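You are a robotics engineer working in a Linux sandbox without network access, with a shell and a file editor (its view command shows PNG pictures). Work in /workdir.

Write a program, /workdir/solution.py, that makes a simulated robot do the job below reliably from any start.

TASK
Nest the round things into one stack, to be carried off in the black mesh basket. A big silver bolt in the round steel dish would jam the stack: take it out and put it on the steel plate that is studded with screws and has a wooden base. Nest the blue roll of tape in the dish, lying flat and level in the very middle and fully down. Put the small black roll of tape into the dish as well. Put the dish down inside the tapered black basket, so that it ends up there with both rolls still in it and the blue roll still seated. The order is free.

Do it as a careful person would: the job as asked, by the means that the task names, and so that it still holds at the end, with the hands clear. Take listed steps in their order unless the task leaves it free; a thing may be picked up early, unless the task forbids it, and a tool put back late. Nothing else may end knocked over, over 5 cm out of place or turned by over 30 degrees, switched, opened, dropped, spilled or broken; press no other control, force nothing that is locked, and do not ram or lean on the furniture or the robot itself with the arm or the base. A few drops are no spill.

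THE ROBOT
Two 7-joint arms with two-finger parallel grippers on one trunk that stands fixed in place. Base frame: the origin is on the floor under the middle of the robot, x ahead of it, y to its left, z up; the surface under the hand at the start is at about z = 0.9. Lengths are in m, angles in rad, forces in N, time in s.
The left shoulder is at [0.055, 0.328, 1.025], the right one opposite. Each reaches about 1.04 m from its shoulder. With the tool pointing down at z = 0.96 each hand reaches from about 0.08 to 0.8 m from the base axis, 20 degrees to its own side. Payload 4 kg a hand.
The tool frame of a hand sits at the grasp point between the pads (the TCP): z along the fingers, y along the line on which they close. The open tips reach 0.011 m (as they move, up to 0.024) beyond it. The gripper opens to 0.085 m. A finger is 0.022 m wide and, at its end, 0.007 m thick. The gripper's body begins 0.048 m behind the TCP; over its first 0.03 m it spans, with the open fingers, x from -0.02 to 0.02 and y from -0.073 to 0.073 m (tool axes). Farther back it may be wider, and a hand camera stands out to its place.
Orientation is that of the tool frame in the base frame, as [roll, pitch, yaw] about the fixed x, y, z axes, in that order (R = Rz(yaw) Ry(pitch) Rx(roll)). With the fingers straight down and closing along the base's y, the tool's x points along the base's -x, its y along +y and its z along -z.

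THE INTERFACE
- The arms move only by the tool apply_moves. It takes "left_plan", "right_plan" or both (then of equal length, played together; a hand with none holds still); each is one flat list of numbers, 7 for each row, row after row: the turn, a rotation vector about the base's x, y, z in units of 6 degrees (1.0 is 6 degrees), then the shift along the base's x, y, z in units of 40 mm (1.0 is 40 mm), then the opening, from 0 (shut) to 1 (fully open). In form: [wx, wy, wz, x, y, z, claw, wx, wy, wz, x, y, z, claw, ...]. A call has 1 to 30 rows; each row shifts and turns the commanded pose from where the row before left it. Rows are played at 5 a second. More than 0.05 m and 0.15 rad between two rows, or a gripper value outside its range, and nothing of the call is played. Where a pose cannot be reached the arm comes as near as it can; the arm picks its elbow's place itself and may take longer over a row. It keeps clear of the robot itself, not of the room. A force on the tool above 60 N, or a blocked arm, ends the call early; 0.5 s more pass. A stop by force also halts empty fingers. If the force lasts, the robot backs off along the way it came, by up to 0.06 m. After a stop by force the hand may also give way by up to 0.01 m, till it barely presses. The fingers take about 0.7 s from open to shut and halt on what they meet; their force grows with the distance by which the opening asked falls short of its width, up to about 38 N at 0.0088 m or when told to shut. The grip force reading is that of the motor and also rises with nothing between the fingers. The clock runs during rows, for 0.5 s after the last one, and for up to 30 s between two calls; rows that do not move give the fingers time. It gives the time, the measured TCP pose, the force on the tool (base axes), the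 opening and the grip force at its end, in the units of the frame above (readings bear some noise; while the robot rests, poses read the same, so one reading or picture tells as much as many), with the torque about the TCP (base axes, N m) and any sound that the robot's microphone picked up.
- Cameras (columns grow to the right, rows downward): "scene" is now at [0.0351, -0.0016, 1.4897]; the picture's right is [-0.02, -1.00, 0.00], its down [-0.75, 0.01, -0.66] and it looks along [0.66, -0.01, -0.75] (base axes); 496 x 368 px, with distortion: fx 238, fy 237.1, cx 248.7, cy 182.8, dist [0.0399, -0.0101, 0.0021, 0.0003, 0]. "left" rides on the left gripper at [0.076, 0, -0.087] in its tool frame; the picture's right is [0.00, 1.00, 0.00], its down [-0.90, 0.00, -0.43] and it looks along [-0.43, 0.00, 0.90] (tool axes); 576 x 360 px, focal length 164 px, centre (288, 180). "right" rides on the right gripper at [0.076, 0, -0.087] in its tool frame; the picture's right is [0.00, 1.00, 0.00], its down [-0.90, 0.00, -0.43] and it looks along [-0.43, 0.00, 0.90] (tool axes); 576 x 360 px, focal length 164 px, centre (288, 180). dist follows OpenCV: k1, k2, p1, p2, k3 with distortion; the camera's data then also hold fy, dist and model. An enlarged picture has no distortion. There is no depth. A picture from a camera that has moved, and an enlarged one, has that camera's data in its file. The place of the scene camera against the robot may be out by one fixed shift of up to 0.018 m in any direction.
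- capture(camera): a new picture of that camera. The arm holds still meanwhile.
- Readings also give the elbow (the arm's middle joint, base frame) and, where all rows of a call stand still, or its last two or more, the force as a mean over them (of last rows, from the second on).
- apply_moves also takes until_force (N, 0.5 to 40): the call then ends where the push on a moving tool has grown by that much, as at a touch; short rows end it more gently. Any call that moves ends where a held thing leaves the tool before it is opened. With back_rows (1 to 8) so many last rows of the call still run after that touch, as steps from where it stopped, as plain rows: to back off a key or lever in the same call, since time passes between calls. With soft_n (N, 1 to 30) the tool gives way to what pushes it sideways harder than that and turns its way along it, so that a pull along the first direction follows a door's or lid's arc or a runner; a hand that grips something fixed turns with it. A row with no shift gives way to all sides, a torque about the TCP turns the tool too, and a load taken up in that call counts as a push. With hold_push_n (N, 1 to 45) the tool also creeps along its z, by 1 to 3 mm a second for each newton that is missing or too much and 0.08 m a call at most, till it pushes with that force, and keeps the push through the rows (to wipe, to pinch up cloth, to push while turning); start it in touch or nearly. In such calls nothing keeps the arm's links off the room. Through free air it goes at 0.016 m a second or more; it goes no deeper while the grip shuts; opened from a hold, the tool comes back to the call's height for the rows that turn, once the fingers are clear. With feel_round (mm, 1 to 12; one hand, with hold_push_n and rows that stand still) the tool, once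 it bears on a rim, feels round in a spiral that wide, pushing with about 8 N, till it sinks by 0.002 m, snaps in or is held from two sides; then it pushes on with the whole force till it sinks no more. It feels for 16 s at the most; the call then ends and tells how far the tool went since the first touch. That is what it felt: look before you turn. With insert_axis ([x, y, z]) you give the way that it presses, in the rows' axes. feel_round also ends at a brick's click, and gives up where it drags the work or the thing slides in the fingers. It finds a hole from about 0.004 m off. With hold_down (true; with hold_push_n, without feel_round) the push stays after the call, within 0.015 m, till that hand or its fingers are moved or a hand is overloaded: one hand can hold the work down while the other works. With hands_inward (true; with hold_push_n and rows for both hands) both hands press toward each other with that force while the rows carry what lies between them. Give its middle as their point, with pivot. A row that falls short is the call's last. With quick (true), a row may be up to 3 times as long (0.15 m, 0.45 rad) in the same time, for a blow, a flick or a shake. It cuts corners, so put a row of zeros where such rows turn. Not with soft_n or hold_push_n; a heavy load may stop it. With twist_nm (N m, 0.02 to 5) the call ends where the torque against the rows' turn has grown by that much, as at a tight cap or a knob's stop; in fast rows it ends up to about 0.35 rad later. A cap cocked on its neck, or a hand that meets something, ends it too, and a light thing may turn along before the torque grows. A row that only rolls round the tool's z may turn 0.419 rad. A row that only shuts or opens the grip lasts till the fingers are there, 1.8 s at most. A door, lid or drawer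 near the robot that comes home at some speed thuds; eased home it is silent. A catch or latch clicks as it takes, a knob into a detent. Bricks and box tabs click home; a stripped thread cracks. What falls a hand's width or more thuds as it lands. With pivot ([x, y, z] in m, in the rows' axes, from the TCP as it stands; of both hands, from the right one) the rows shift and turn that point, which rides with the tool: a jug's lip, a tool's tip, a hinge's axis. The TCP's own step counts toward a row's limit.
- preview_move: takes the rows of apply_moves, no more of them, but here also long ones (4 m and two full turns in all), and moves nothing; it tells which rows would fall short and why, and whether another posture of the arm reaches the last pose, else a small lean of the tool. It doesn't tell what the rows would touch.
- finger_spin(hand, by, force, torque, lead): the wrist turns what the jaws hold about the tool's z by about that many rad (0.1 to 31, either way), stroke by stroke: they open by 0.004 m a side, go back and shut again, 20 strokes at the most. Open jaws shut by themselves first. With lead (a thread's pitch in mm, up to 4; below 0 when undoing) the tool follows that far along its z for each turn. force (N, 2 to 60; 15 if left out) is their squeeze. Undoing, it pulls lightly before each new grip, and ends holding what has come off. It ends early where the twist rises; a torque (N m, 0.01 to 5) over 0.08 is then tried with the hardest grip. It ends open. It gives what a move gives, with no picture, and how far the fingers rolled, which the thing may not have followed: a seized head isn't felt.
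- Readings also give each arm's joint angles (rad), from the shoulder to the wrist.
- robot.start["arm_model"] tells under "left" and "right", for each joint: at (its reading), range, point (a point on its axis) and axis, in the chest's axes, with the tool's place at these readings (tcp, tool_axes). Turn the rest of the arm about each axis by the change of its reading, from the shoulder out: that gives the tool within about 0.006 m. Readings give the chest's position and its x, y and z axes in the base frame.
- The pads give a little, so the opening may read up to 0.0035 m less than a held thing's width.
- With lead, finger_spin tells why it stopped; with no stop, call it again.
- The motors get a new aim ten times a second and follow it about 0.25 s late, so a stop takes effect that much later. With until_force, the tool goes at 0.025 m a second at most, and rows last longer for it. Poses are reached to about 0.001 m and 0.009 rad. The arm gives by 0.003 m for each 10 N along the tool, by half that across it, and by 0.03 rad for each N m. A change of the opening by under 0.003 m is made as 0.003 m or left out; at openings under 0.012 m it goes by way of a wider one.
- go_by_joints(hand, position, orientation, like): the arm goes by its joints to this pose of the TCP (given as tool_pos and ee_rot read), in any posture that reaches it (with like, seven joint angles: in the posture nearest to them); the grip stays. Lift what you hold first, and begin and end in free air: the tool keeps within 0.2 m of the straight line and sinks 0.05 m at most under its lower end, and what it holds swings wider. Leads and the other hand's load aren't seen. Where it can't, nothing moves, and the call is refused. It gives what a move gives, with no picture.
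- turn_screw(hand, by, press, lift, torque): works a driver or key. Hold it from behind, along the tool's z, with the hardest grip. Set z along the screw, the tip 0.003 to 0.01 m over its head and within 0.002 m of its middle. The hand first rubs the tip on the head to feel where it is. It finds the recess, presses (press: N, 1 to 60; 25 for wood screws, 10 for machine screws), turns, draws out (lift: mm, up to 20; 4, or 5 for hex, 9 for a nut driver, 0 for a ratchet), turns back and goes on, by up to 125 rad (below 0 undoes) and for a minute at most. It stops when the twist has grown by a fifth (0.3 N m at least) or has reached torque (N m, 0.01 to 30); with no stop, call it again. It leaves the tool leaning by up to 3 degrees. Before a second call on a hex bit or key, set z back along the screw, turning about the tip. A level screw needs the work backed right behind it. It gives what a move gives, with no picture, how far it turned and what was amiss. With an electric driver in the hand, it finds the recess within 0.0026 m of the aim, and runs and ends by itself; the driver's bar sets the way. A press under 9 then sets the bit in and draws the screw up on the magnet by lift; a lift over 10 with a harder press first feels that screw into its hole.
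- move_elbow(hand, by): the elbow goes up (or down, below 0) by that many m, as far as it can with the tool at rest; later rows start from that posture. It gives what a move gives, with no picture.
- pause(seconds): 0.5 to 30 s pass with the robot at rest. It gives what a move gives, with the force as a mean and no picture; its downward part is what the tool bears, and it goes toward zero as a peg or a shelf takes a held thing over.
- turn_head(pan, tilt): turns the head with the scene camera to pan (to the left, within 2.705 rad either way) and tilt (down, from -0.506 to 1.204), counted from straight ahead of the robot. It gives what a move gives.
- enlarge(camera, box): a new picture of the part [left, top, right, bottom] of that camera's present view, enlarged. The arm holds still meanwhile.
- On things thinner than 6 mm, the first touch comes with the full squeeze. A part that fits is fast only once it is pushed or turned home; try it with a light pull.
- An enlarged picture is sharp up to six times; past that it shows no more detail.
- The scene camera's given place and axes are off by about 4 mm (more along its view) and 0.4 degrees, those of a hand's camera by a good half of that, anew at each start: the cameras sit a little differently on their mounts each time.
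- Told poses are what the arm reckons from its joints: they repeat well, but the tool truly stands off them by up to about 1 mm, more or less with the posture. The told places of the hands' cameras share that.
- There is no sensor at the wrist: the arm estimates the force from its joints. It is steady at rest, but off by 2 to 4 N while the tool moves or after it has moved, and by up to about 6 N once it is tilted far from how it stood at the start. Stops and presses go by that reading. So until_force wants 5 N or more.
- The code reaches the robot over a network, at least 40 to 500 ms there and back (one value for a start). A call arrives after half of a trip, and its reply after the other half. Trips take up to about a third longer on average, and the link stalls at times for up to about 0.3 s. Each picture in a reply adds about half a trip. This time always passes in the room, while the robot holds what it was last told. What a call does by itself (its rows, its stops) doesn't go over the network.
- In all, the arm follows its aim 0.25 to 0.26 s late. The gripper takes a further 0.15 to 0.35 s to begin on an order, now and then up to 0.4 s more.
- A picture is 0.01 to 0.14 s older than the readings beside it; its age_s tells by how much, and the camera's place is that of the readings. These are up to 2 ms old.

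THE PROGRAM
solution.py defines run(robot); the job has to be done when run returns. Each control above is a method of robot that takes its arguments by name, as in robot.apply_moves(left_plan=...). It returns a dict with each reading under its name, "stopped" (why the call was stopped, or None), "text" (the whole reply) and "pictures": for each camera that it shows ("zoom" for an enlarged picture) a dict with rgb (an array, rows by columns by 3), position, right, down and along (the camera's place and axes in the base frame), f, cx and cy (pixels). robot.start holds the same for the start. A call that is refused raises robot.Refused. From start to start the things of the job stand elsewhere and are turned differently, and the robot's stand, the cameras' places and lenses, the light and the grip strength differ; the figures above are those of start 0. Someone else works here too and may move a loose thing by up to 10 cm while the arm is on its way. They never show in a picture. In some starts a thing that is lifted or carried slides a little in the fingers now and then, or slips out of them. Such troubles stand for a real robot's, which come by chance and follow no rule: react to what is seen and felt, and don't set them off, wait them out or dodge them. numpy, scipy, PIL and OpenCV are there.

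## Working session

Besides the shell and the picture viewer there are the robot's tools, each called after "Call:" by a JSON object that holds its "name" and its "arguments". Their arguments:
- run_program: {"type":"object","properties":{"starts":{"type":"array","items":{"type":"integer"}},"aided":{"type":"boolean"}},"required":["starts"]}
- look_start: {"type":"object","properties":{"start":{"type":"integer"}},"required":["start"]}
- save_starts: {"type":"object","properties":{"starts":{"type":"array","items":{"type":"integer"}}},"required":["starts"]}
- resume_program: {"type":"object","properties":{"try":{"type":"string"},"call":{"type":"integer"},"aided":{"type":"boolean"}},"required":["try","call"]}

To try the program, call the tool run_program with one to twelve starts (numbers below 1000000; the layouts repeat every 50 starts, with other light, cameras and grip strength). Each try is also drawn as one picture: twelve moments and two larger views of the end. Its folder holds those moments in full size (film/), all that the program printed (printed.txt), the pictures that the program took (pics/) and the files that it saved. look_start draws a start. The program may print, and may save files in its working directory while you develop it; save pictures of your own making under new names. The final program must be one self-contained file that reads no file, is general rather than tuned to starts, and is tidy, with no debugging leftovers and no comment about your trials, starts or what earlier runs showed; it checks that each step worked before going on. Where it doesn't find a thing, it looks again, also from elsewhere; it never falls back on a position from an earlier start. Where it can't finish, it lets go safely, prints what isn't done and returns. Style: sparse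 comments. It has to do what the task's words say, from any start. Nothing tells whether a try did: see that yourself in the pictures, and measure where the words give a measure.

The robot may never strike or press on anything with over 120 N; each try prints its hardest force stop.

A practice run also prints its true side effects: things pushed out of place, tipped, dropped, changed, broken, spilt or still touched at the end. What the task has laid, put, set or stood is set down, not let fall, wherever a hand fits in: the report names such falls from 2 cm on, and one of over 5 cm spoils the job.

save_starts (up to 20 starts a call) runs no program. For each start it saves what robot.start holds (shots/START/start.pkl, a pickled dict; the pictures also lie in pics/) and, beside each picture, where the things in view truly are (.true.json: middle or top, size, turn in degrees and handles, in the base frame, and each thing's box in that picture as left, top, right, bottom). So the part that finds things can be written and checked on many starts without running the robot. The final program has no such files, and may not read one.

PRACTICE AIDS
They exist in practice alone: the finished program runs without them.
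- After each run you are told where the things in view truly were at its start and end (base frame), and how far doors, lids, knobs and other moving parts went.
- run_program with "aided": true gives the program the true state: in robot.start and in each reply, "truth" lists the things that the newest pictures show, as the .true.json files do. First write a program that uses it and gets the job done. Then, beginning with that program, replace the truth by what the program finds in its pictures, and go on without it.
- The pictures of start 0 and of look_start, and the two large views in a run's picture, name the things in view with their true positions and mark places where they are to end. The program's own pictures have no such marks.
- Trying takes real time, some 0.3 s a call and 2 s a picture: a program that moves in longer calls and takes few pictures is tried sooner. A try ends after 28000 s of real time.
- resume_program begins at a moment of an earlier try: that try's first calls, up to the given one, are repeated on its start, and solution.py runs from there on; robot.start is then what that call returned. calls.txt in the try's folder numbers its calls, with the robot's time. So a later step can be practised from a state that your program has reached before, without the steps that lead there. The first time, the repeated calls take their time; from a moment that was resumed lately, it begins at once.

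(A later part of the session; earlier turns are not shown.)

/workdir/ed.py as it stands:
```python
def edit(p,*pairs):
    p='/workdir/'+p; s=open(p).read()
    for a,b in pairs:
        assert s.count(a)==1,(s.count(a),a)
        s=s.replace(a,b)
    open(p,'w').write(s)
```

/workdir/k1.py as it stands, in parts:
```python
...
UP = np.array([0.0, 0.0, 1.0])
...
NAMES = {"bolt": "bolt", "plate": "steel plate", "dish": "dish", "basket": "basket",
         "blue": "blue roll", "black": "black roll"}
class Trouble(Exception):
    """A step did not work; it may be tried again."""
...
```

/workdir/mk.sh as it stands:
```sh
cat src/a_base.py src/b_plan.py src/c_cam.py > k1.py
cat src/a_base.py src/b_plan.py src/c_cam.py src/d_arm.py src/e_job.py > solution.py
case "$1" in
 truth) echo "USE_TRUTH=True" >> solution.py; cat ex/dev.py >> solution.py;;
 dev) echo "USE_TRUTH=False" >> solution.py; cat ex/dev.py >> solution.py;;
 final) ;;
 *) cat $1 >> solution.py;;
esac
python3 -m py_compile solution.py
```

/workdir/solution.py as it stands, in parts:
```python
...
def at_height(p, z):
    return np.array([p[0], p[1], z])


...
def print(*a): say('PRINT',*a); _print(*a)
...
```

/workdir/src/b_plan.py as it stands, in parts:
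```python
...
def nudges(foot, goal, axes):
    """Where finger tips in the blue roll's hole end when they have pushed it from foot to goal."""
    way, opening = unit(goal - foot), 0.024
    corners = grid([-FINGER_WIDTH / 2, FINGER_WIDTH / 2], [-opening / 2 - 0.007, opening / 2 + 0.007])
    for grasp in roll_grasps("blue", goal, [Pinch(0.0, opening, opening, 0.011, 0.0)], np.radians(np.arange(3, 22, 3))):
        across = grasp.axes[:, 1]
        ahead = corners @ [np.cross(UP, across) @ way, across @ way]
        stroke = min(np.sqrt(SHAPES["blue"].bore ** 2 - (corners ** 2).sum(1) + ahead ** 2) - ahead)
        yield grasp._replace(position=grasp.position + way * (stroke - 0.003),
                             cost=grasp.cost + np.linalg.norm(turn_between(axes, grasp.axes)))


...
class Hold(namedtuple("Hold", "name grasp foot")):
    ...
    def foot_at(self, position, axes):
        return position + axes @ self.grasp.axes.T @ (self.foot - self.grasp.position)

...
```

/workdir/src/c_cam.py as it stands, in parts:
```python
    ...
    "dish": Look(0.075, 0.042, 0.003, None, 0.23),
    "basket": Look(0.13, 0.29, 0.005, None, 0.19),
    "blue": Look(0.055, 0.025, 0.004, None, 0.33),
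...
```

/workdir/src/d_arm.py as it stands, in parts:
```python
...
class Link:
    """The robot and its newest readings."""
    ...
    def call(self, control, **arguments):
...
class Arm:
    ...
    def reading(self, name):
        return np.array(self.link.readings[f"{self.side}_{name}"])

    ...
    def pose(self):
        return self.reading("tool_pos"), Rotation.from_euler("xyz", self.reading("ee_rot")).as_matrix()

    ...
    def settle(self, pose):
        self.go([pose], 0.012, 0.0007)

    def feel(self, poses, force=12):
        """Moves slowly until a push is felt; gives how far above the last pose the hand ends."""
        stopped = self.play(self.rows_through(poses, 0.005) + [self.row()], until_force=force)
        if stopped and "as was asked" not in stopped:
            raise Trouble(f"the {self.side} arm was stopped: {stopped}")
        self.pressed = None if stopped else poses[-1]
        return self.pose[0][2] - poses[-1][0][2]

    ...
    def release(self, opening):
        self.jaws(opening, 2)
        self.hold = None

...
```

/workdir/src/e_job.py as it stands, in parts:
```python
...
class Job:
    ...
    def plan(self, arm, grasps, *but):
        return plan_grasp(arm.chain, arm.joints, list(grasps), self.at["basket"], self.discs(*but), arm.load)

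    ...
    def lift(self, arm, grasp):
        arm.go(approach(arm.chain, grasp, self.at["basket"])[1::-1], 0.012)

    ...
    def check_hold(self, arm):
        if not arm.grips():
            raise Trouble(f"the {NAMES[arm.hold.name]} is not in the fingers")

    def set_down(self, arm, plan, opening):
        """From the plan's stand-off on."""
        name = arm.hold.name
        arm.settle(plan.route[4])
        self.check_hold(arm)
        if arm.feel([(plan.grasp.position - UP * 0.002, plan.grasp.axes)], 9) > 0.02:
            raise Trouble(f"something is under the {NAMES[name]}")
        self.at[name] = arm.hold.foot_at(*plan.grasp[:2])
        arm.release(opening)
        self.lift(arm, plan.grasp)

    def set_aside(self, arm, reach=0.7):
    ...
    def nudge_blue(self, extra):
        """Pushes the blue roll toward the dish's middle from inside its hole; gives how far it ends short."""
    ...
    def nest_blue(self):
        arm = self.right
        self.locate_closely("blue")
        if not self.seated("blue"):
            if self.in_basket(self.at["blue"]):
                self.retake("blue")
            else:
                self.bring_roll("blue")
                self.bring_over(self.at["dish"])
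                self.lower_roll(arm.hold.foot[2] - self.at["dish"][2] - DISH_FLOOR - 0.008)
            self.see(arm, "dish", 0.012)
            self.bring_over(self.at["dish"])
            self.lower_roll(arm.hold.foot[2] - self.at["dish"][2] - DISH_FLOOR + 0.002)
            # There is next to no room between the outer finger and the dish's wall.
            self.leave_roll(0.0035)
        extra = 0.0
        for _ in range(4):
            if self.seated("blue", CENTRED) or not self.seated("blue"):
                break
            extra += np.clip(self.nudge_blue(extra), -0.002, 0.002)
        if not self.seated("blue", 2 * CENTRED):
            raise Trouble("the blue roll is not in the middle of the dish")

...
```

View /workdir/v/a.png

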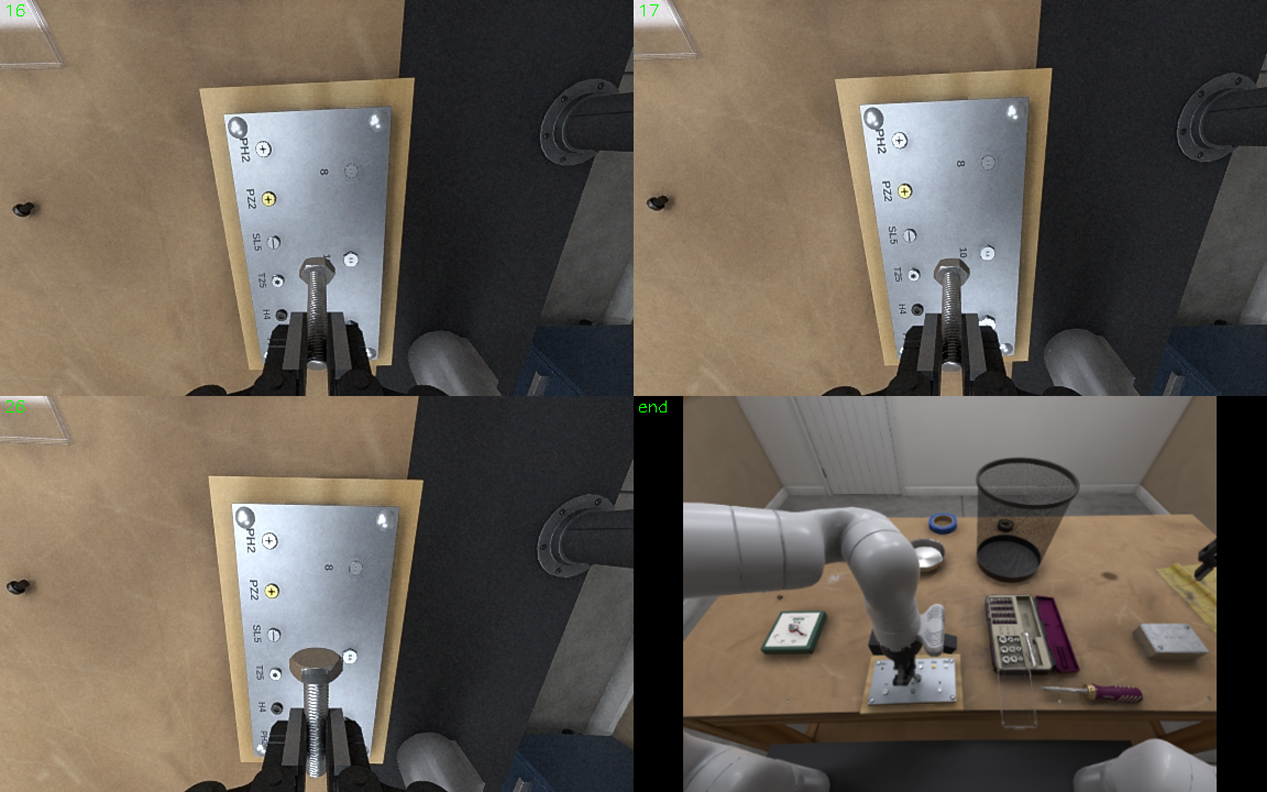

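```bash
cd /workdir; cat src/a_base.py src/b_plan.py src/c_cam.py src/d_arm.py > solution.py; cat >> solution.py <<'EOF'
def run(robot):
    link=Link(robot); arm=Arm.__new__(Arm); arm.link,arm.side,arm.opening,arm.pressed=link,'left',0.0,None
    def rep(s):
        r=link.call('capture',camera='scene'); r2=link.call('capture',camera='left')
        b=[(t['centre'],t['tilt']) for t in r2['truth'] if t['name']=='ten millimetre bolt']
        print(s,arm.pose[0].round(4),arm.reading('ft_force'),arm.gap,b)
    p,ax=arm.pose; goal=at_height(p,0.9545); rep('start')
    print(arm.feel([(goal,ax)],9)); rep('touch')
    for k in range(3):
        p=arm.pose[0]
        print(arm.feel([(at_height(p,goal[2]),ax)],25)); rep('push')
        if arm.pose[0][2]-goal[2]<0.008: break
EOF
```

```text
(no output)
```

Call:
{"name": "resume_program", "arguments": {"try": "021_start15", "call": 29, "aided": true}}

```text
start 15: the program ran to its end; ended at 68 s after 8 calls; force stops 0; side effects: bolt is still touched; picture: runs/023_start15/film.png
truly, at the start (base frame, m): ten millimetre bolt middle [0.68, 0.09, 0.923], turned 90.0 degrees; steel test plate middle [0.25, 0.086, 0.916], turned 91.0 degrees; masking tape middle [0.889, 0.026, 0.912], turned -157.0 degrees; steel parts dish middle [0.68, 0.09, 0.921], turned 90.0 degrees; insulating tape middle [0.874, -0.222, 0.909], turned 111.0 degrees; waste paper basket middle [0.68, -0.2, 1.045], turned 90.0 degrees; gauge spindle middle [0.39, 0.409, 0.937], turned to 0.0 degrees (shut 0.0, open 122.0); red peak hand middle [0.384, 0.402, 0.932], turned to 0.0 degrees (shut 0.0, open 124.0); torque gauge middle [0.39, 0.41, 0.915], turned 90.0 degrees; purple case lid middle [0.383, -0.278, 0.909],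 turned to 190.6 degrees (shut 0.0, open 191.0); extension bar middle [0.323, -0.195, 0.932], turned -90.0 degrees; back cover screw middle [0.322, -0.502, 0.941], turned 90.0 degrees; ratchet collar middle [0.227, -0.308, 0.917], turned to -0.0 degrees (shut -24.0, open 24.0); ratchet screwdriver middle [0.223, -0.369, 0.916], turned -3.0 degrees; magnetic bit holder middle [0.229, -0.261, 0.919], turned to -0.0 degrees (shut 0.0, open 360.0); seven millimetre socket middle [0.348, -0.167, 0.923], turned 79.0 degrees
truly, at the end (base frame, m): ten millimetre bolt middle [0.25, 0.078, 0.939], turned 88.0 degrees; steel test plate middle [0.25, 0.086, 0.916], turned 91.0 degrees; masking tape middle [0.889, 0.026, 0.912], turned -157.0 degrees; steel parts dish middle [0.68, 0.09, 0.921], turned 90.0 degrees; insulating tape middle [0.874, -0.222, 0.909], turned 111.0 degrees; waste paper basket middle [0.68, -0.2, 1.045], turned 90.0 degrees; middle hex bolt middle [0.224, 0.085, 0.928], turned 91.0 degrees; star screw middle [0.278, 0.102, 0.928], turned 91.0 degrees; slotted screw middle [0.278, 0.072, 0.928], turned 91.0 degrees; hex socket screw middle [0.277, 0.132, 0.928], turned 91.0 degrees; ribbed cross-head screw middle [0.279, 0.042, 0.928], turned 91.0 degrees; big hex bolt middle [0.223, 0.145, 0.928], turned 91.0 degrees; small hex bolt middle [0.225, 0.026, 0.927], turned 91.0 degrees; cross-head screw middle [0.279, 0.012, 0.928], turned 91.0 degrees; box cover plate middle [0.35, -0.55, 0.941], turned 90.0 degrees; front cover screw middle [0.378, -0.598, 0.941], turned 90.0 degrees
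truly, parts that move: gauge spindle turns from 0 (shut) to 122 (open) degrees: 0 at the start, 0 to 0 on the way, 0 at the end; red peak hand turns from 0 (shut) to 124 (open) degrees: 0 at the start, 0 to 0 on the way, 0 at the end; purple case lid turns from 0 (shut) to 191 (open) degrees: 190.6 at the start, 190.6 to 190.6 on the way, 190.6 at the end; ratchet collar turns from -24 (shut) to 24 (open) degrees: -0 at the start, -0 to -0 on the way, -0 at the end; magnetic bit holder turns from 0 (shut) to 360 (open) degrees: -0 at the start, -0 to -0 on the way, -0 at the end; clear bit cover turns from 0 (shut) to 200 (open) degrees: 200 at the start, 200 to 200 on the way, 200 at the end
start [0.2505 0.0863 1.0522] [-2.4  1.4 -1. ] 0.0096 [([0.25, 0.086, 1.01], 69)]
0.04749999999999999
touch [0.2506 0.0865 1.002 ] [-2.6  2.6  2.7] 0.0096 [([0.25, 0.086, 0.96], 69)]
0.0024999999999999467
push [0.2508 0.0863 0.957 ] [-2.1  3.   8.3] 0.0096 [([0.25, 0.078, 0.939], 1)]
```

```bash
cd /workdir; python3 - <<'EOF'
from ed import edit
edit('src/e_job.py',
('''        """From the plan's stand-off on."""
        name = arm.hold.name
        arm.settle(plan.route[4])
        self.check_hold(arm)
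        if arm.feel([(plan.grasp.position - UP * 0.002, plan.grasp.axes)], 9) > 0.02:
            raise Trouble(f"something is under the {NAMES[name]}")
        self.at[name] = arm.hold.foot_at(*plan.grasp[:2])
        arm.release(opening)
        self.lift(arm, plan.grasp)
''','''        """From the plan's stand-off on. A bolt that hangs head down is pushed flat, if need be sideways."""
        name, (position, axes) = arm.hold.name, plan.grasp[:2]
        self.check_hold(arm)
        for aside in (0, 0.035, -0.035) if name == "bolt" else (0,):
            goal = position + at_height(axes[:, 0] * aside, -0.002)
            if arm.feel([plan.route[4]] * (aside == 0) + [(goal, axes)], 25) < 0.02:
                break
        else:
            raise Trouble(f"something is under the {NAMES[name]}")
        self.at[name] = arm.hold.foot_at(goal + UP * 0.002, axes)
        arm.release(opening)
        self.lift(arm, plan.grasp._replace(position=goal))
'''),
('extra += np.clip(self.nudge_blue(extra), -0.002, 0.002)','extra += 0.6 * np.clip(self.nudge_blue(extra), -0.003, 0.003)'))
edit('src/b_plan.py',('(stroke - 0.003)','(stroke - 0.0037)'))
edit('src/c_cam.py',('0.005, None, 0.19)','0.005, None, 0.17)'))
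EOF
sh mk.sh dev
```

```text
(no output)
```

Call:
{"name": "run_program", "arguments": {"starts": [22,23,24,25,26,27,28,29], "aided": true}}

```text
start 22: the program ran to its end; ended at 568 s after 234 calls; force stops 1, the hardest at 60 N; side effects: none; picture: runs/024_start22/film.png
truly, at the start (base frame, m): ten millimetre bolt middle [0.63, 0.04, 0.923], turned 90.0 degrees; steel test plate middle [0.264, 0.051, 0.916], turned -144.0 degrees; masking tape middle [0.831, 0.281, 0.912], turned 24.0 degrees; steel parts dish middle [0.63, 0.04, 0.921], turned 90.0 degrees; insulating tape middle [0.76, 0.126, 0.909], turned 109.0 degrees; waste paper basket middle [0.642, -0.299, 1.045], turned -66.0 degrees; gauge spindle middle [0.34, 0.359, 0.937], turned to 0.0 degrees (shut 0.0, open 122.0); red peak hand middle [0.334, 0.352, 0.932], turned to 0.0 degrees (shut 0.0, open 124.0); torque gauge middle [0.34, 0.36, 0.915], turned 90.0 degrees; purple case lid middle [0.333, -0.328, 0.909], turned to 190.6 degrees (shut 0.0, open 191.0); extension bar middle [0.273, -0.245, 0.932], turned -90.0 degrees; screwdriver set case middle [0.335, -0.226, 0.919], turned 90.0 degrees; seven millimetre socket middle [0.298, -0.217, 0.923], turned 79.0 degrees; hex bit middle [0.426, -0.189, 0.925], turned 90.0 degrees; eight millimetre socket middle [0.298, -0.201, 0.923], turned 116.0 degrees; six millimetre socket middle [0.272, -0.217, 0.923], turned 92.0 degrees
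truly, at the end (base frame, m): ten millimetre bolt middle [0.259, 0.047, 0.939], turned 32.0 degrees; steel test plate middle [0.264, 0.051, 0.916], turned -144.0 degrees; masking tape middle [0.632, -0.308, 0.93], turned 26.0 degrees; steel parts dish middle [0.632, -0.309, 0.925], turned -29.0 degrees; insulating tape middle [0.484, -0.068, 0.909], turned 120.0 degrees; waste paper basket middle [0.638, -0.309, 1.045], turned -66.0 degrees; box cover plate middle [0.3, -0.6, 0.941], turned 90.0 degrees; front cover screw middle [0.328, -0.648, 0.941], turned 90.0 degrees; die-cast box middle [0.3, -0.6, 0.92], turned 90.0 degrees; sheared bolt head middle [0.47, 0.465, 0.905], turned 105.0 degrees; gauge spindle middle [0.34, 0.359, 0.937], turned to 0.0 degrees (shut 0.0, open 122.0); red peak hand middle [0.334, 0.352, 0.932], turned to 0.0 degrees (shut 0.0, open 124.0); torque gauge middle [0.34, 0.36, 0.915], turned 90.0 degrees; ten millimetre nut middle [0.55, 0.465, 0.904], turned 90.0 degrees; ten millimetre washer middle [0.58, 0.515, 0.901], turned 115.0 degrees; purple case lid middle [0.333, -0.328, 0.909], turned to 190.6 degrees (shut 0.0, open 191.0)
truly, parts that move: gauge spindle turns from 0 (shut) to 122 (open) degrees: 0 at the start, 0 to 0 on the way, 0 at the end; red peak hand turns from 0 (shut) to 124 (open) degrees: 0 at the start, 0 to 0 on the way, 0 at the end; purple case lid turns from 0 (shut) to 191 (open) degrees: 190.6 at the start, 190.6 to 190.6 on the way, 190.6 at the end; ratchet collar turns from -24 (shut) to 24 (open) degrees: -0 at the start, -0 to -0 on the way, -0 at the end; clear bit cover turns from 0 (shut) to 200 (open) degrees: 200 at the start, 200 to 200 on the way, 200 at the end; magnetic bit holder turns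 from 0 (shut) to 360 (open) degrees: -0 at the start, -0 to -0 on the way, -0 at the end
Setback: the left arm was stopped: stopped in row 10 (left hand): the held thing left the tool; the commanded pose is now the measured one
Setback: the right arm was stopped: stopped in row 9 (right hand): the held thing left the tool; the commanded pose is now the measured one
Setback: the right arm was stopped: stopped in row 13 (right hand): the held thing left the tool; the commanded pose is now the measured one
Setback: the right arm fell short of its aim
Setback: the right arm was stopped: stopped in row 20 (right hand): the force on the tool passed its limit at 60 N (the readings are from after the stop) (hand on the other arm); the commanded pose is now the measured one
Setback: the right arm fell short of its aim
Setback: the right arm fell short of its aim
Setback: the right arm fell short of its aim
Not done: the black roll is not in the dish
 304.1 STOP stopped in row 10 (left hand): the held thing left the tool; the commanded  [0.6641, 0.2179, 1.0904] [0.3659, -0.5496, 1.12]
 381.9 STOP stopped in row 9 (right hand): the held thing left the tool; the commanded  [0.3765, 0.5462, 1.12] [0.6037, 0.0747, 1.0005]
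 425.8 STOP stopped in row 13 (right hand): the held thing left the tool; the commanded [0.3765, 0.5462, 1.1199] [0.5175, -0.0766, 1.224]
 476.3 STOP stopped in row 20 (right hand): the force on the tool passed its limit at 6 [0.4533, 0.0099, 1.071] [0.4602, -0.0983, 1.0761]

start 23: the program ran to its end; ended at 460 s after 209 calls; force stops 0; side effects: none; picture: runs/024_start23/film.png
truly, at the start (base frame, m): ten millimetre bolt middle [0.63, 0.09, 0.923], turned 90.0 degrees; steel test plate middle [0.236, 0.201, 0.916], turned 34.0 degrees; masking tape middle [0.72, 0.307, 0.912], turned -179.0 degrees; steel parts dish middle [0.63, 0.09, 0.921], turned 90.0 degrees; insulating tape middle [0.863, -0.064, 0.909], turned 100.0 degrees; waste paper basket middle [0.63, -0.2, 1.045], turned 90.0 degrees; gauge spindle middle [0.34, 0.409, 0.937], turned to 0.0 degrees (shut 0.0, open 122.0); red peak hand middle [0.334, 0.402, 0.932], turned to 0.0 degrees (shut 0.0, open 124.0); torque gauge middle [0.34, 0.41, 0.915], turned 90.0 degrees; purple case lid middle [0.333, -0.278, 0.909], turned to 190.6 degrees (shut 0.0, open 191.0); big hex bolt middle [0.271, 0.256, 0.928], turned 34.0 degrees; shaft clip middle [0.298, -0.206, 0.925], slid to -0.0 (shut 0.0, open 0.002); hex socket screw middle [0.289, 0.203, 0.928], turned 34.0 degrees; extension bar middle [0.273, -0.195, 0.932], turned -90.0 degrees; back cover screw middle [0.272, -0.502, 0.941], turned 90.0 degrees; ribbed cross-head bit middle [0.38, -0.161, 0.925], turned 90.0 degrees
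truly, at the end (base frame, m): ten millimetre bolt middle [0.24, 0.205, 0.937], turned -151.0 degrees; steel test plate middle [0.236, 0.201, 0.916], turned 34.0 degrees; masking tape middle [0.559, -0.257, 0.93], turned 39.0 degrees; steel parts dish middle [0.558, -0.258, 0.925], turned -44.0 degrees; insulating tape middle [0.56, -0.258, 0.927], turned 115.0 degrees; waste paper basket middle [0.564, -0.256, 1.045], turned 90.0 degrees; hex bit middle [0.426, -0.139, 0.925], turned 90.0 degrees; socket adaptor middle [0.426, -0.117, 0.925], turned 90.0 degrees; star bit middle [0.403, -0.128, 0.925], turned 90.0 degrees; ribbed cross-head bit middle [0.38, -0.161, 0.925], turned 90.0 degrees; gauge spindle middle [0.34, 0.409, 0.937], turned to 0.0 degrees (shut 0.0, open 122.0); red peak hand middle [0.334, 0.402, 0.932], turned to 0.0 degrees (shut 0.0, open 124.0); sheared bolt head middle [0.47, 0.515, 0.905], turned 105.0 degrees; torque gauge middle [0.34, 0.41, 0.915], turned 90.0 degrees; purple case lid middle [0.333, -0.278, 0.909], turned to 190.6 degrees (shut 0.0, open 191.0); cross-head bit middle [0.357, -0.139, 0.925], turned 90.0 degrees
truly, parts that move: gauge spindle turns from 0 (shut) to 122 (open) degrees: 0 at the start, 0 to 0 on the way, 0 at the end; red peak hand turns from 0 (shut) to 124 (open) degrees: 0 at the start, 0 to 0 on the way, 0 at the end; purple case lid turns from 0 (shut) to 191 (open) degrees: 190.6 at the start, 190.6 to 190.6 on the way, 190.6 at the end; shaft clip slides from 0 (shut) to 2 (open) mm: -0 at the start, -0 to -0 on the way, -0 at the end; bar clip slides from 0 (shut) to 2 (open) mm: -0 at the start, -0 to -0 on the way, -0 at the end; clear bit cover turns from 0 (shut) to 200 (open) degrees: 200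 at the start, 200 to 200 on the way, 200 at the end; ratchet collar turns from -24 (shut) to 24 (open) degrees: -0 at the start, -0 to -0 on the way, -0 at the end; magnetic bit holder turns from 0 (shut) to 360 (open) degrees: -0 at the start, -0 to -0 on the way, -0 at the end
Setback: the left arm was stopped: stopped in row 7 (left hand): the held thing left the tool; the commanded pose is now the measured one
Setback: the left arm was stopped: stopped in row 12 (left hand): the held thing left the tool; the commanded pose is now the measured one
Setback: the right arm was stopped: stopped in row 10 (right hand): the held thing left the tool; the commanded pose is now the measured one
Done.
  60.6 STOP stopped in row 7 (left hand): the held thing left the tool; the commanded p [0.63, 0.0953, 0.9989] [0.3665, -0.5468, 1.1204]
 217.1 STOP stopped in row 12 (left hand): the held thing left the tool; the commanded  [0.6082, 0.1244, 1.023] [0.3663, -0.5473, 1.1201]
 248.3 STOP stopped in row 10 (right hand): the held thing left the tool; the commanded [0.3654, 0.546, 1.12] [0.5656, 0.1157, 1.0122]

start 24: the program ran to its end; ended at 345 s after 166 calls; force stops 0; side effects: none; picture: runs/024_start24/film.png
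truly, at the start (base frame, m): ten millimetre bolt middle [0.63, 0.09, 0.923], turned 90.0 degrees; steel test plate middle [0.248, 0.085, 0.916], turned 74.0 degrees; masking tape middle [0.681, 0.256, 0.912], turned -18.0 degrees; steel parts dish middle [0.63, 0.09, 0.921], turned 90.0 degrees; insulating tape middle [0.846, -0.107, 0.909], turned 30.0 degrees; waste paper basket middle [0.628, -0.327, 1.045], turned -101.0 degrees; gauge spindle middle [0.34, 0.409, 0.937], turned to 0.0 degrees (shut 0.0, open 122.0); red peak hand middle [0.334, 0.402, 0.932], turned to 0.0 degrees (shut 0.0, open 124.0); torque gauge middle [0.34, 0.41, 0.915], turned 90.0 degrees; purple case lid middle [0.333, -0.278, 0.909], turned to 190.6 degrees (shut 0.0, open 191.0); extension bar middle [0.273, -0.195, 0.932], turned -90.0 degrees; back cover screw middle [0.272, -0.502, 0.941], turned 90.0 degrees; ribbed cross-head bit middle [0.38, -0.161, 0.925], turned 90.0 degrees; screwdriver set case middle [0.335, -0.176, 0.919], turned 90.0 degrees; seven millimetre socket middle [0.298, -0.167, 0.923], turned 79.0 degrees; cross-head bit middle [0.357, -0.139, 0.925], turned 90.0 degrees
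truly, at the end (base frame, m): ten millimetre bolt middle [0.247, 0.08, 0.939], turned 73.0 degrees; steel test plate middle [0.248, 0.085, 0.916], turned 74.0 degrees; masking tape middle [0.623, -0.33, 0.93], turned -154.0 degrees; steel parts dish middle [0.622, -0.331, 0.925], turned -46.0 degrees; insulating tape middle [0.623, -0.33, 0.927], turned 53.0 degrees; waste paper basket middle [0.626, -0.331, 1.045], turned -101.0 degrees; gauge spindle middle [0.34, 0.409, 0.937], turned to 0.0 degrees (shut 0.0, open 122.0); red peak hand middle [0.334, 0.402, 0.932], turned to 0.0 degrees (shut 0.0, open 124.0); sheared bolt head middle [0.47, 0.515, 0.905], turned 105.0 degrees; torque gauge middle [0.34, 0.41, 0.915], turned 90.0 degrees; ten millimetre nut middle [0.55, 0.515, 0.904], turned 90.0 degrees; hex bit middle [0.426, -0.139, 0.925], turned 90.0 degrees; socket adaptor middle [0.426, -0.117, 0.925], turned 90.0 degrees; ten millimetre washer middle [0.58, 0.565, 0.901], turned 115.0 degrees; ribbed cross-head bit middle [0.38, -0.161, 0.925], turned 90.0 degrees; star bit middle [0.403, -0.128, 0.925], turned 90.0 degrees
truly, parts that move: gauge spindle turns from 0 (shut) to 122 (open) degrees: 0 at the start, 0 to 0 on the way, 0 at the end; red peak hand turns from 0 (shut) to 124 (open) degrees: 0 at the start, 0 to 0 on the way, 0 at the end; purple case lid turns from 0 (shut) to 191 (open) degrees: 190.6 at the start, 190.6 to 190.6 on the way, 190.6 at the end; clear bit cover turns from 0 (shut) to 200 (open) degrees: 200 at the start, 200 to 200 on the way, 200 at the end
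Done.

start 25: the program ran to its end; ended at 679 s after 341 calls; force stops 0; side effects: none; picture: runs/024_start25/film.png
truly, at the start (base frame, m): ten millimetre bolt middle [0.63, 0.09, 0.923], turned 90.0 degrees; steel test plate middle [0.26, 0.119, 0.916], turned 123.0 degrees; masking tape middle [0.765, 0.382, 0.912], turned -102.0 degrees; steel parts dish middle [0.63, 0.09, 0.921], turned 90.0 degrees; insulating tape middle [0.845, -0.055, 0.909], turned 121.0 degrees; waste paper basket middle [0.637, -0.209, 1.045], turned -100.0 degrees; gauge spindle middle [0.34, 0.409, 0.937], turned to 0.0 degrees (shut 0.0, open 122.0); red peak hand middle [0.334, 0.402, 0.932], turned to 0.0 degrees (shut 0.0, open 124.0); torque gauge middle [0.34, 0.41, 0.915], turned 90.0 degrees; purple case lid middle [0.333, -0.278, 0.909], turned to 190.6 degrees (shut 0.0, open 191.0); extension bar middle [0.273, -0.195, 0.932], turned -90.0 degrees; back cover screw middle [0.272, -0.502, 0.941], turned 90.0 degrees; ribbed cross-head bit middle [0.38, -0.161, 0.925], turned 90.0 degrees; screwdriver set case middle [0.335, -0.176, 0.919], turned 90.0 degrees; bar clip middle [0.247, -0.188, 0.932], slid to -0.0 (shut 0.0, open 0.002); seven millimetre socket middle [0.298, -0.167, 0.923], turned 79.0 degrees
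truly, at the end (base frame, m): ten millimetre bolt middle [0.361, 0.043, 0.908], turned -146.0 degrees; steel test plate middle [0.26, 0.119, 0.916], turned 123.0 degrees; masking tape middle [0.627, -0.221, 0.93], turned -81.0 degrees; steel parts dish middle [0.628, -0.221, 0.925], turned -17.0 degrees; insulating tape middle [0.628, -0.221, 0.927], turned 116.0 degrees; waste paper basket middle [0.636, -0.219, 1.045], turned -100.0 degrees; front cover screw middle [0.328, -0.598, 0.941], turned 90.0 degrees; box cover plate middle [0.3, -0.55, 0.941], turned 90.0 degrees; die-cast box middle [0.3, -0.55, 0.92], turned 90.0 degrees; gauge spindle middle [0.34, 0.409, 0.937], turned to 0.0 degrees (shut 0.0, open 122.0); red peak hand middle [0.334, 0.402, 0.932], turned to 0.0 degrees (shut 0.0, open 124.0); sheared bolt head middle [0.47, 0.515, 0.905], turned 105.0 degrees; torque gauge middle [0.34, 0.41, 0.915], turned 90.0 degrees; ten millimetre nut middle [0.55, 0.515, 0.904], turned 90.0 degrees; ten millimetre washer middle [0.58, 0.565, 0.901], turned 115.0 degrees; ratchet screwdriver middle [0.173, -0.369, 0.916], turned -3.0 degrees
truly, parts that move: gauge spindle turns from 0 (shut) to 122 (open) degrees: 0 at the start, 0 to 0 on the way, 0 at the end; red peak hand turns from 0 (shut) to 124 (open) degrees: 0 at the start, 0 to 0 on the way, 0 at the end; purple case lid turns from 0 (shut) to 191 (open) degrees: 190.6 at the start, 190.6 to 190.6 on the way, 190.6 at the end; bar clip slides from 0 (shut) to 2 (open) mm: -0 at the start, -0 to -0 on the way, -0 at the end; clear bit cover turns from 0 (shut) to 200 (open) degrees: 200 at the start, 200 to 200 on the way, 200 at the end; ratchet collar turns from -24 (shut) to 24 (open) degrees: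 -0 at the start, -0 to -0 on the way, -0 at the end; magnetic bit holder turns from 0 (shut) to 360 (open) degrees: -0 at the start, -0 to -0 on the way, -0 at the end
Setback: the left arm was stopped: stopped in row 13 (left hand): the held thing left the tool; the commanded pose is now the measured one
Setback: the fingers met something on the way to the bolt
Setback: the fingers met something on the way to the bolt
Setback: the fingers met something on the way to the bolt
Setback: the fingers met something on the way to the bolt
Setback: the fingers met something on the way to the bolt
Setback: the fingers met something on the way to the bolt
Setback: the fingers met something on the way to the bolt
Setback: the fingers met something on the way to the bolt
Setback: the fingers met something on the way to the bolt
Setback: the fingers met something on the way to the bolt
Setback: the fingers met something on the way to the bolt
Setback: the fingers met something on the way to the bolt
Setback: the fingers met something on the way to the bolt
Setback: the fingers met something on the way to the bolt
Setback: the fingers met something on the way to the bolt
Not done: the bolt is not on the steel plate
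  56.1 STOP stopped in row 13 (left hand): the held thing left the tool; the commanded  [0.3334, 0.1086, 1.0519] [0.3667, -0.5469, 1.1207]

start 26: the program ran to its end; ended at 575 s after 284 calls; force stops 0; side effects: none; picture: runs/024_start26/film.png
truly, at the start (base frame, m): ten millimetre bolt middle [0.63, 0.09, 0.923], turned 90.0 degrees; steel test plate middle [0.238, 0.202, 0.916], turned 169.0 degrees; masking tape middle [0.846, 0.388, 0.912], turned -7.0 degrees; steel parts dish middle [0.63, 0.09, 0.921], turned 90.0 degrees; insulating tape middle [0.845, 0.158, 0.909], turned 149.0 degrees; waste paper basket middle [0.633, -0.274, 1.045], turned -3.0 degrees; gauge spindle middle [0.34, 0.409, 0.937], turned to 0.0 degrees (shut 0.0, open 122.0); red peak hand middle [0.334, 0.402, 0.932], turned to 0.0 degrees (shut 0.0, open 124.0); torque gauge middle [0.34, 0.41, 0.915], turned 90.0 degrees; purple case lid middle [0.333, -0.278, 0.909], turned to 190.6 degrees (shut 0.0, open 191.0); cross-head screw middle [0.317, 0.215, 0.928], turned 169.0 degrees; ribbed cross-head screw middle [0.288, 0.221, 0.928], turned 169.0 degrees; slotted screw middle [0.258, 0.227, 0.928], turned 169.0 degrees; extension bar middle [0.273, -0.195, 0.932], turned -90.0 degrees; star screw middle [0.229, 0.232, 0.928], turned 169.0 degrees; back cover screw middle [0.272, -0.502, 0.941], turned 90.0 degrees
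truly, at the end (base frame, m): ten millimetre bolt middle [0.245, 0.202, 0.939], turned 166.0 degrees; steel test plate middle [0.238, 0.202, 0.916], turned 169.0 degrees; masking tape middle [0.627, -0.285, 0.93], turned -141.0 degrees; steel parts dish middle [0.627, -0.284, 0.925], turned -26.0 degrees; insulating tape middle [0.628, -0.284, 0.927], turned 107.0 degrees; waste paper basket middle [0.632, -0.28, 1.045], turned -3.0 degrees; gauge spindle middle [0.34, 0.409, 0.937], turned to 0.0 degrees (shut 0.0, open 122.0); red peak hand middle [0.334, 0.402, 0.932], turned to 0.0 degrees (shut 0.0, open 124.0); sheared bolt head middle [0.47, 0.515, 0.905], turned 105.0 degrees; torque gauge middle [0.34, 0.41, 0.915], turned 90.0 degrees; hex bit middle [0.426, -0.139, 0.925], turned 90.0 degrees; socket adaptor middle [0.426, -0.117, 0.925], turned 90.0 degrees; ten millimetre nut middle [0.55, 0.515, 0.904], turned 90.0 degrees; star bit middle [0.403, -0.128, 0.925], turned 90.0 degrees; ribbed cross-head bit middle [0.38, -0.161, 0.925], turned 90.0 degrees; ten millimetre washer middle [0.58, 0.565, 0.901], turned 115.0 degrees
truly, parts that move: gauge spindle turns from 0 (shut) to 122 (open) degrees: 0 at the start, 0 to 0 on the way, 0 at the end; red peak hand turns from 0 (shut) to 124 (open) degrees: 0 at the start, 0 to 0 on the way, 0 at the end; purple case lid turns from 0 (shut) to 191 (open) degrees: 190.6 at the start, 190.6 to 190.6 on the way, 190.6 at the end; bar clip slides from 0 (shut) to 2 (open) mm: -0 at the start, -0 to -0 on the way, -0 at the end; clear bit cover turns from 0 (shut) to 200 (open) degrees: 200 at the start, 200 to 200 on the way, 200 at the end; ratchet collar turns from -24 (shut) to 24 (open) degrees: -0 at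 the start, -0 to -0 on the way, -0 at the end; magnetic bit holder turns from 0 (shut) to 360 (open) degrees: -0 at the start, -0 to -0 on the way, -0 at the end
Setback: the left arm was stopped: stopped in row 8 (left hand): the held thing left the tool; the commanded pose is now the measured one
Setback: the left arm was stopped: stopped in row 8 (left hand): the held thing left the tool; the commanded pose is now the measured one
Setback: the right arm was stopped: stopped in row 8 (right hand): the held thing left the tool; the commanded pose is now the measured one
Setback: the right arm was stopped: stopped in row 14 (right hand): the held thing left the tool; the commanded pose is now the measured one
Setback: the right arm was stopped: stopped in row 11 (right hand): the held thing left the tool; the commanded pose is now the measured one
Setback: the left arm was stopped: stopped in row 4 (left hand): the held thing left the tool; the commanded pose is now the measured one
Setback: the right arm was stopped: stopped in row 9 (right hand): the held thing left the tool; the commanded pose is now the measured one
Done.
  52.1 STOP stopped in row 8 (left hand): the held thing left the tool; the commanded p [0.6302, 0.0972, 1.0038] [0.3659, -0.5463, 1.1202]
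  83.8 STOP stopped in row 8 (left hand): the held thing left the tool; the commanded p [0.6302, 0.1124, 1.0072] [0.3659, -0.5462, 1.1202]
 167.9 STOP stopped in row 8 (right hand): the held thing left the tool; the commanded  [0.3658, 0.5461, 1.1197] [0.5614, 0.038, 1.207]
 202.2 STOP stopped in row 14 (right hand): the held thing left the tool; the commanded [0.3659, 0.5462, 1.1196] [0.5528, -0.0421, 1.3554]
 340.6 STOP stopped in row 11 (right hand): the held thing left the tool; the commanded [0.3656, 0.5462, 1.1205] [0.5785, -0.0061, 1.2956]
 434.4 STOP stopped in row 4 (left hand): the held thing left the tool; the commanded p [0.8224, 0.1638, 1.0193] [0.3661, -0.546, 1.1203]
 509.3 STOP stopped in row 9 (right hand): the held thing left the tool; the commanded  [0.3662, 0.546, 1.1196] [0.6328, 0.0369, 1.0012]

start 27: the program ran to its end; ended at 496 s after 190 calls; force stops 0; side effects: none; picture: runs/024_start27/film.png
truly, at the start (base frame, m): ten millimetre bolt middle [0.68, 0.04, 0.923], turned 90.0 degrees; steel test plate middle [0.323, 0.061, 0.916], turned -55.0 degrees; masking tape middle [0.868, 0.274, 0.912], turned -70.0 degrees; steel parts dish middle [0.68, 0.04, 0.921], turned 90.0 degrees; insulating tape middle [0.869, -0.276, 0.909], turned 53.0 degrees; waste paper basket middle [0.662, -0.298, 1.045], turned 89.0 degrees; gauge spindle middle [0.39, 0.359, 0.937], turned to 0.0 degrees (shut 0.0, open 122.0); red peak hand middle [0.384, 0.352, 0.932], turned to 0.0 degrees (shut 0.0, open 124.0); torque gauge middle [0.39, 0.36, 0.915], turned 90.0 degrees; purple case lid middle [0.383, -0.328, 0.909], turned to 190.6 degrees (shut 0.0, open 191.0); extension bar middle [0.323, -0.245, 0.932], turned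 -90.0 degrees; seven millimetre socket middle [0.348, -0.217, 0.923], turned 79.0 degrees; six millimetre socket middle [0.322, -0.217, 0.923], turned 92.0 degrees; screwdriver set case middle [0.385, -0.226, 0.919], turned 90.0 degrees; eight millimetre socket middle [0.348, -0.201, 0.923], turned 116.0 degrees; five millimetre socket middle [0.296, -0.217, 0.923], turned 105.0 degrees
truly, at the end (base frame, m): ten millimetre bolt middle [0.326, 0.056, 0.939], turned 122.0 degrees; steel test plate middle [0.323, 0.061, 0.916], turned -55.0 degrees; masking tape middle [0.655, -0.308, 0.93], turned 148.0 degrees; steel parts dish middle [0.655, -0.308, 0.925], turned -33.0 degrees; insulating tape middle [0.655, -0.308, 0.927], turned 123.0 degrees; waste paper basket middle [0.659, -0.307, 1.045], turned 89.0 degrees; box cover plate middle [0.35, -0.6, 0.941], turned 90.0 degrees; front cover screw middle [0.378, -0.648, 0.941], turned 90.0 degrees; die-cast box middle [0.35, -0.6, 0.92], turned 90.0 degrees; gauge spindle middle [0.39, 0.359, 0.937], turned to 0.0 degrees (shut 0.0, open 122.0); red peak hand middle [0.384, 0.352, 0.932], turned to 0.0 degrees (shut 0.0, open 124.0); sheared bolt head middle [0.52, 0.465, 0.905], turned 105.0 degrees; torque gauge middle [0.39, 0.36, 0.915], turned 90.0 degrees; ratchet screwdriver middle [0.223, -0.419, 0.916], turned -3.0 degrees; purple case lid middle [0.383, -0.328, 0.909], turned to 190.6 degrees (shut 0.0, open 191.0); ratchet collar middle [0.227, -0.358, 0.917], turned to -0.0 degrees (shut -24.0, open 24.0)
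truly, parts that move: gauge spindle turns from 0 (shut) to 122 (open) degrees: 0 at the start, 0 to 0 on the way, 0 at the end; red peak hand turns from 0 (shut) to 124 (open) degrees: 0 at the start, 0 to 0 on the way, 0 at the end; purple case lid turns from 0 (shut) to 191 (open) degrees: 190.6 at the start, 190.6 to 190.6 on the way, 190.6 at the end; magnetic bit holder turns from 0 (shut) to 360 (open) degrees: -0 at the start, -0 to -0 on the way, -0 at the end; ratchet collar turns from -24 (shut) to 24 (open) degrees: -0 at the start, -0 to -0 on the way, -0 at the end; clear bit cover turns from 0 (shut) to 200 (open) degrees: 200 at the start, 200 to 200 on the way, 200 at the end
Setback: the right arm can't get there
Done.

start 28: the program ran to its end; ended at 453 s after 168 calls; force stops 0; side effects: none; picture: runs/024_start28/film.png
truly, at the start (base frame, m): ten millimetre bolt middle [0.63, 0.04, 0.923], turned 90.0 degrees; steel test plate middle [0.272, 0.047, 0.916], turned -171.0 degrees; masking tape middle [0.728, 0.286, 0.912], turned -21.0 degrees; steel parts dish middle [0.63, 0.04, 0.921], turned 90.0 degrees; insulating tape middle [0.867, -0.035, 0.909], turned 163.0 degrees; waste paper basket middle [0.636, -0.328, 1.045], turned -95.0 degrees; gauge spindle middle [0.34, 0.359, 0.937], turned to 0.0 degrees (shut 0.0, open 122.0); red peak hand middle [0.334, 0.352, 0.932], turned to 0.0 degrees (shut 0.0, open 124.0); torque gauge middle [0.34, 0.36, 0.915], turned 90.0 degrees; purple case lid middle [0.333, -0.328, 0.909], turned to 190.6 degrees (shut 0.0, open 191.0); extension bar middle [0.273, -0.245, 0.932], turned -90.0 degrees; screwdriver set case middle [0.335, -0.226, 0.919], turned 90.0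 degrees; seven millimetre socket middle [0.298, -0.217, 0.923], turned 79.0 degrees; hex bit middle [0.426, -0.189, 0.925], turned 90.0 degrees; eight millimetre socket middle [0.298, -0.201, 0.923], turned 116.0 degrees; six millimetre socket middle [0.272, -0.217, 0.923], turned 92.0 degrees
truly, at the end (base frame, m): ten millimetre bolt middle [0.28, 0.047, 0.939], turned -173.0 degrees; steel test plate middle [0.272, 0.047, 0.916], turned -171.0 degrees; masking tape middle [0.572, -0.359, 0.93], turned -39.0 degrees; steel parts dish middle [0.572, -0.359, 0.925], turned 137.0 degrees; insulating tape middle [0.573, -0.359, 0.927], turned 162.0 degrees; waste paper basket middle [0.575, -0.358, 1.045], turned -95.0 degrees; box cover plate middle [0.3, -0.6, 0.941], turned 90.0 degrees; front cover screw middle [0.328, -0.648, 0.941], turned 90.0 degrees; die-cast box middle [0.3, -0.6, 0.92], turned 90.0 degrees; sheared bolt head middle [0.47, 0.465, 0.905], turned 105.0 degrees; gauge spindle middle [0.34, 0.359, 0.937], turned to 0.0 degrees (shut 0.0, open 122.0); red peak hand middle [0.334, 0.352, 0.932], turned to 0.0 degrees (shut 0.0, open 124.0); torque gauge middle [0.34, 0.36, 0.915], turned 90.0 degrees; ten millimetre nut middle [0.55, 0.465, 0.904], turned 90.0 degrees; ten millimetre washer middle [0.58, 0.515, 0.901], turned 115.0 degrees; purple case lid middle [0.333, -0.328, 0.909], turned to 190.6 degrees (shut 0.0, open 191.0)
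truly, parts that move: gauge spindle turns from 0 (shut) to 122 (open) degrees: 0 at the start, 0 to 0 on the way, 0 at the end; red peak hand turns from 0 (shut) to 124 (open) degrees: 0 at the start, 0 to 0 on the way, 0 at the end; purple case lid turns from 0 (shut) to 191 (open) degrees: 190.6 at the start, 190.6 to 190.6 on the way, 190.6 at the end; ratchet collar turns from -24 (shut) to 24 (open) degrees: -0 at the start, -0 to -0 on the way, -0 at the end; clear bit cover turns from 0 (shut) to 200 (open) degrees: 200 at the start, 200 to 200 on the way, 200 at the end; magnetic bit holder turns from 0 (shut) to 360 (open) degrees: -0 at the start, -0 to -0 on the way, -0 at the end
Done.

start 29: the program ran to its end; ended at 399 s after 176 calls; force stops 0; side effects: none; picture: runs/024_start29/film.png
truly, at the start (base frame, m): ten millimetre bolt middle [0.63, 0.09, 0.923], turned 90.0 degrees; steel test plate middle [0.299, 0.105, 0.916], turned -93.0 degrees; masking tape middle [0.794, 0.244, 0.912], turned 68.0 degrees; steel parts dish middle [0.63, 0.09, 0.921], turned 90.0 degrees; insulating tape middle [0.771, 0.05, 0.909], turned 2.0 degrees; waste paper basket middle [0.63, -0.2, 1.045], turned 90.0 degrees; gauge spindle middle [0.34, 0.409, 0.937], turned to 0.0 degrees (shut 0.0, open 122.0); red peak hand middle [0.334, 0.402, 0.932], turned to 0.0 degrees (shut 0.0, open 124.0); torque gauge middle [0.34, 0.41, 0.915], turned 90.0 degrees; purple case lid middle [0.333, -0.278, 0.909], turned to 190.6 degrees (shut 0.0, open 191.0); extension bar middle [0.273, -0.195, 0.932], turned -90.0 degrees; back cover screw middle [0.272, -0.502, 0.941], turned 90.0 degrees; ribbed cross-head bit middle [0.38, -0.161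, 0.925], turned 90.0 degrees; cross-head screw middle [0.275, 0.182, 0.928], turned -93.0 degrees; bar clip middle [0.247, -0.188, 0.932], slid to -0.0 (shut 0.0, open 0.002); screwdriver set case middle [0.335, -0.176, 0.919], turned 90.0 degrees
truly, at the end (base frame, m): ten millimetre bolt middle [0.302, 0.097, 0.939], turned 84.0 degrees; steel test plate middle [0.299, 0.105, 0.916], turned -93.0 degrees; masking tape middle [0.626, -0.211, 0.93], turned -52.0 degrees; steel parts dish middle [0.627, -0.211, 0.925], turned -18.0 degrees; insulating tape middle [0.627, -0.211, 0.927], turned 1.0 degrees; waste paper basket middle [0.63, -0.207, 1.045], turned 90.0 degrees; box cover plate middle [0.3, -0.55, 0.941], turned 90.0 degrees; die-cast box middle [0.3, -0.55, 0.92], turned 90.0 degrees; gauge spindle middle [0.34, 0.409, 0.937], turned to 0.0 degrees (shut 0.0, open 122.0); sheared bolt head middle [0.47, 0.515, 0.905], turned 105.0 degrees; red peak hand middle [0.334, 0.402, 0.932], turned to 0.0 degrees (shut 0.0, open 124.0); torque gauge middle [0.34, 0.41, 0.915], turned 90.0 degrees; ten millimetre nut middle [0.55, 0.515, 0.904], turned 90.0 degrees; ten millimetre washer middle [0.58, 0.565, 0.901], turned 115.0 degrees; ratchet screwdriver middle [0.173, -0.369, 0.916], turned -3.0 degrees; purple case lid middle [0.333, -0.278, 0.909], turned to 190.6 degrees (shut 0.0, open 191.0)
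truly, parts that move: gauge spindle turns from 0 (shut) to 122 (open) degrees: 0 at the start, 0 to 0 on the way, 0 at the end; red peak hand turns from 0 (shut) to 124 (open) degrees: 0 at the start, 0 to 0 on the way, 0 at the end; purple case lid turns from 0 (shut) to 191 (open) degrees: 190.6 at the start, 190.6 to 190.6 on the way, 190.6 at the end; bar clip slides from 0 (shut) to 2 (open) mm: -0 at the start, -0 to -0 on the way, -0 at the end; clear bit cover turns from 0 (shut) to 200 (open) degrees: 200 at the start, 200 to 200 on the way, 200 at the end; ratchet collar turns from -24 (shut) to 24 (open) degrees: -0 at the start, -0 to -0 on the way, -0 at the end
Setback: the right arm can't get there
Done.
```

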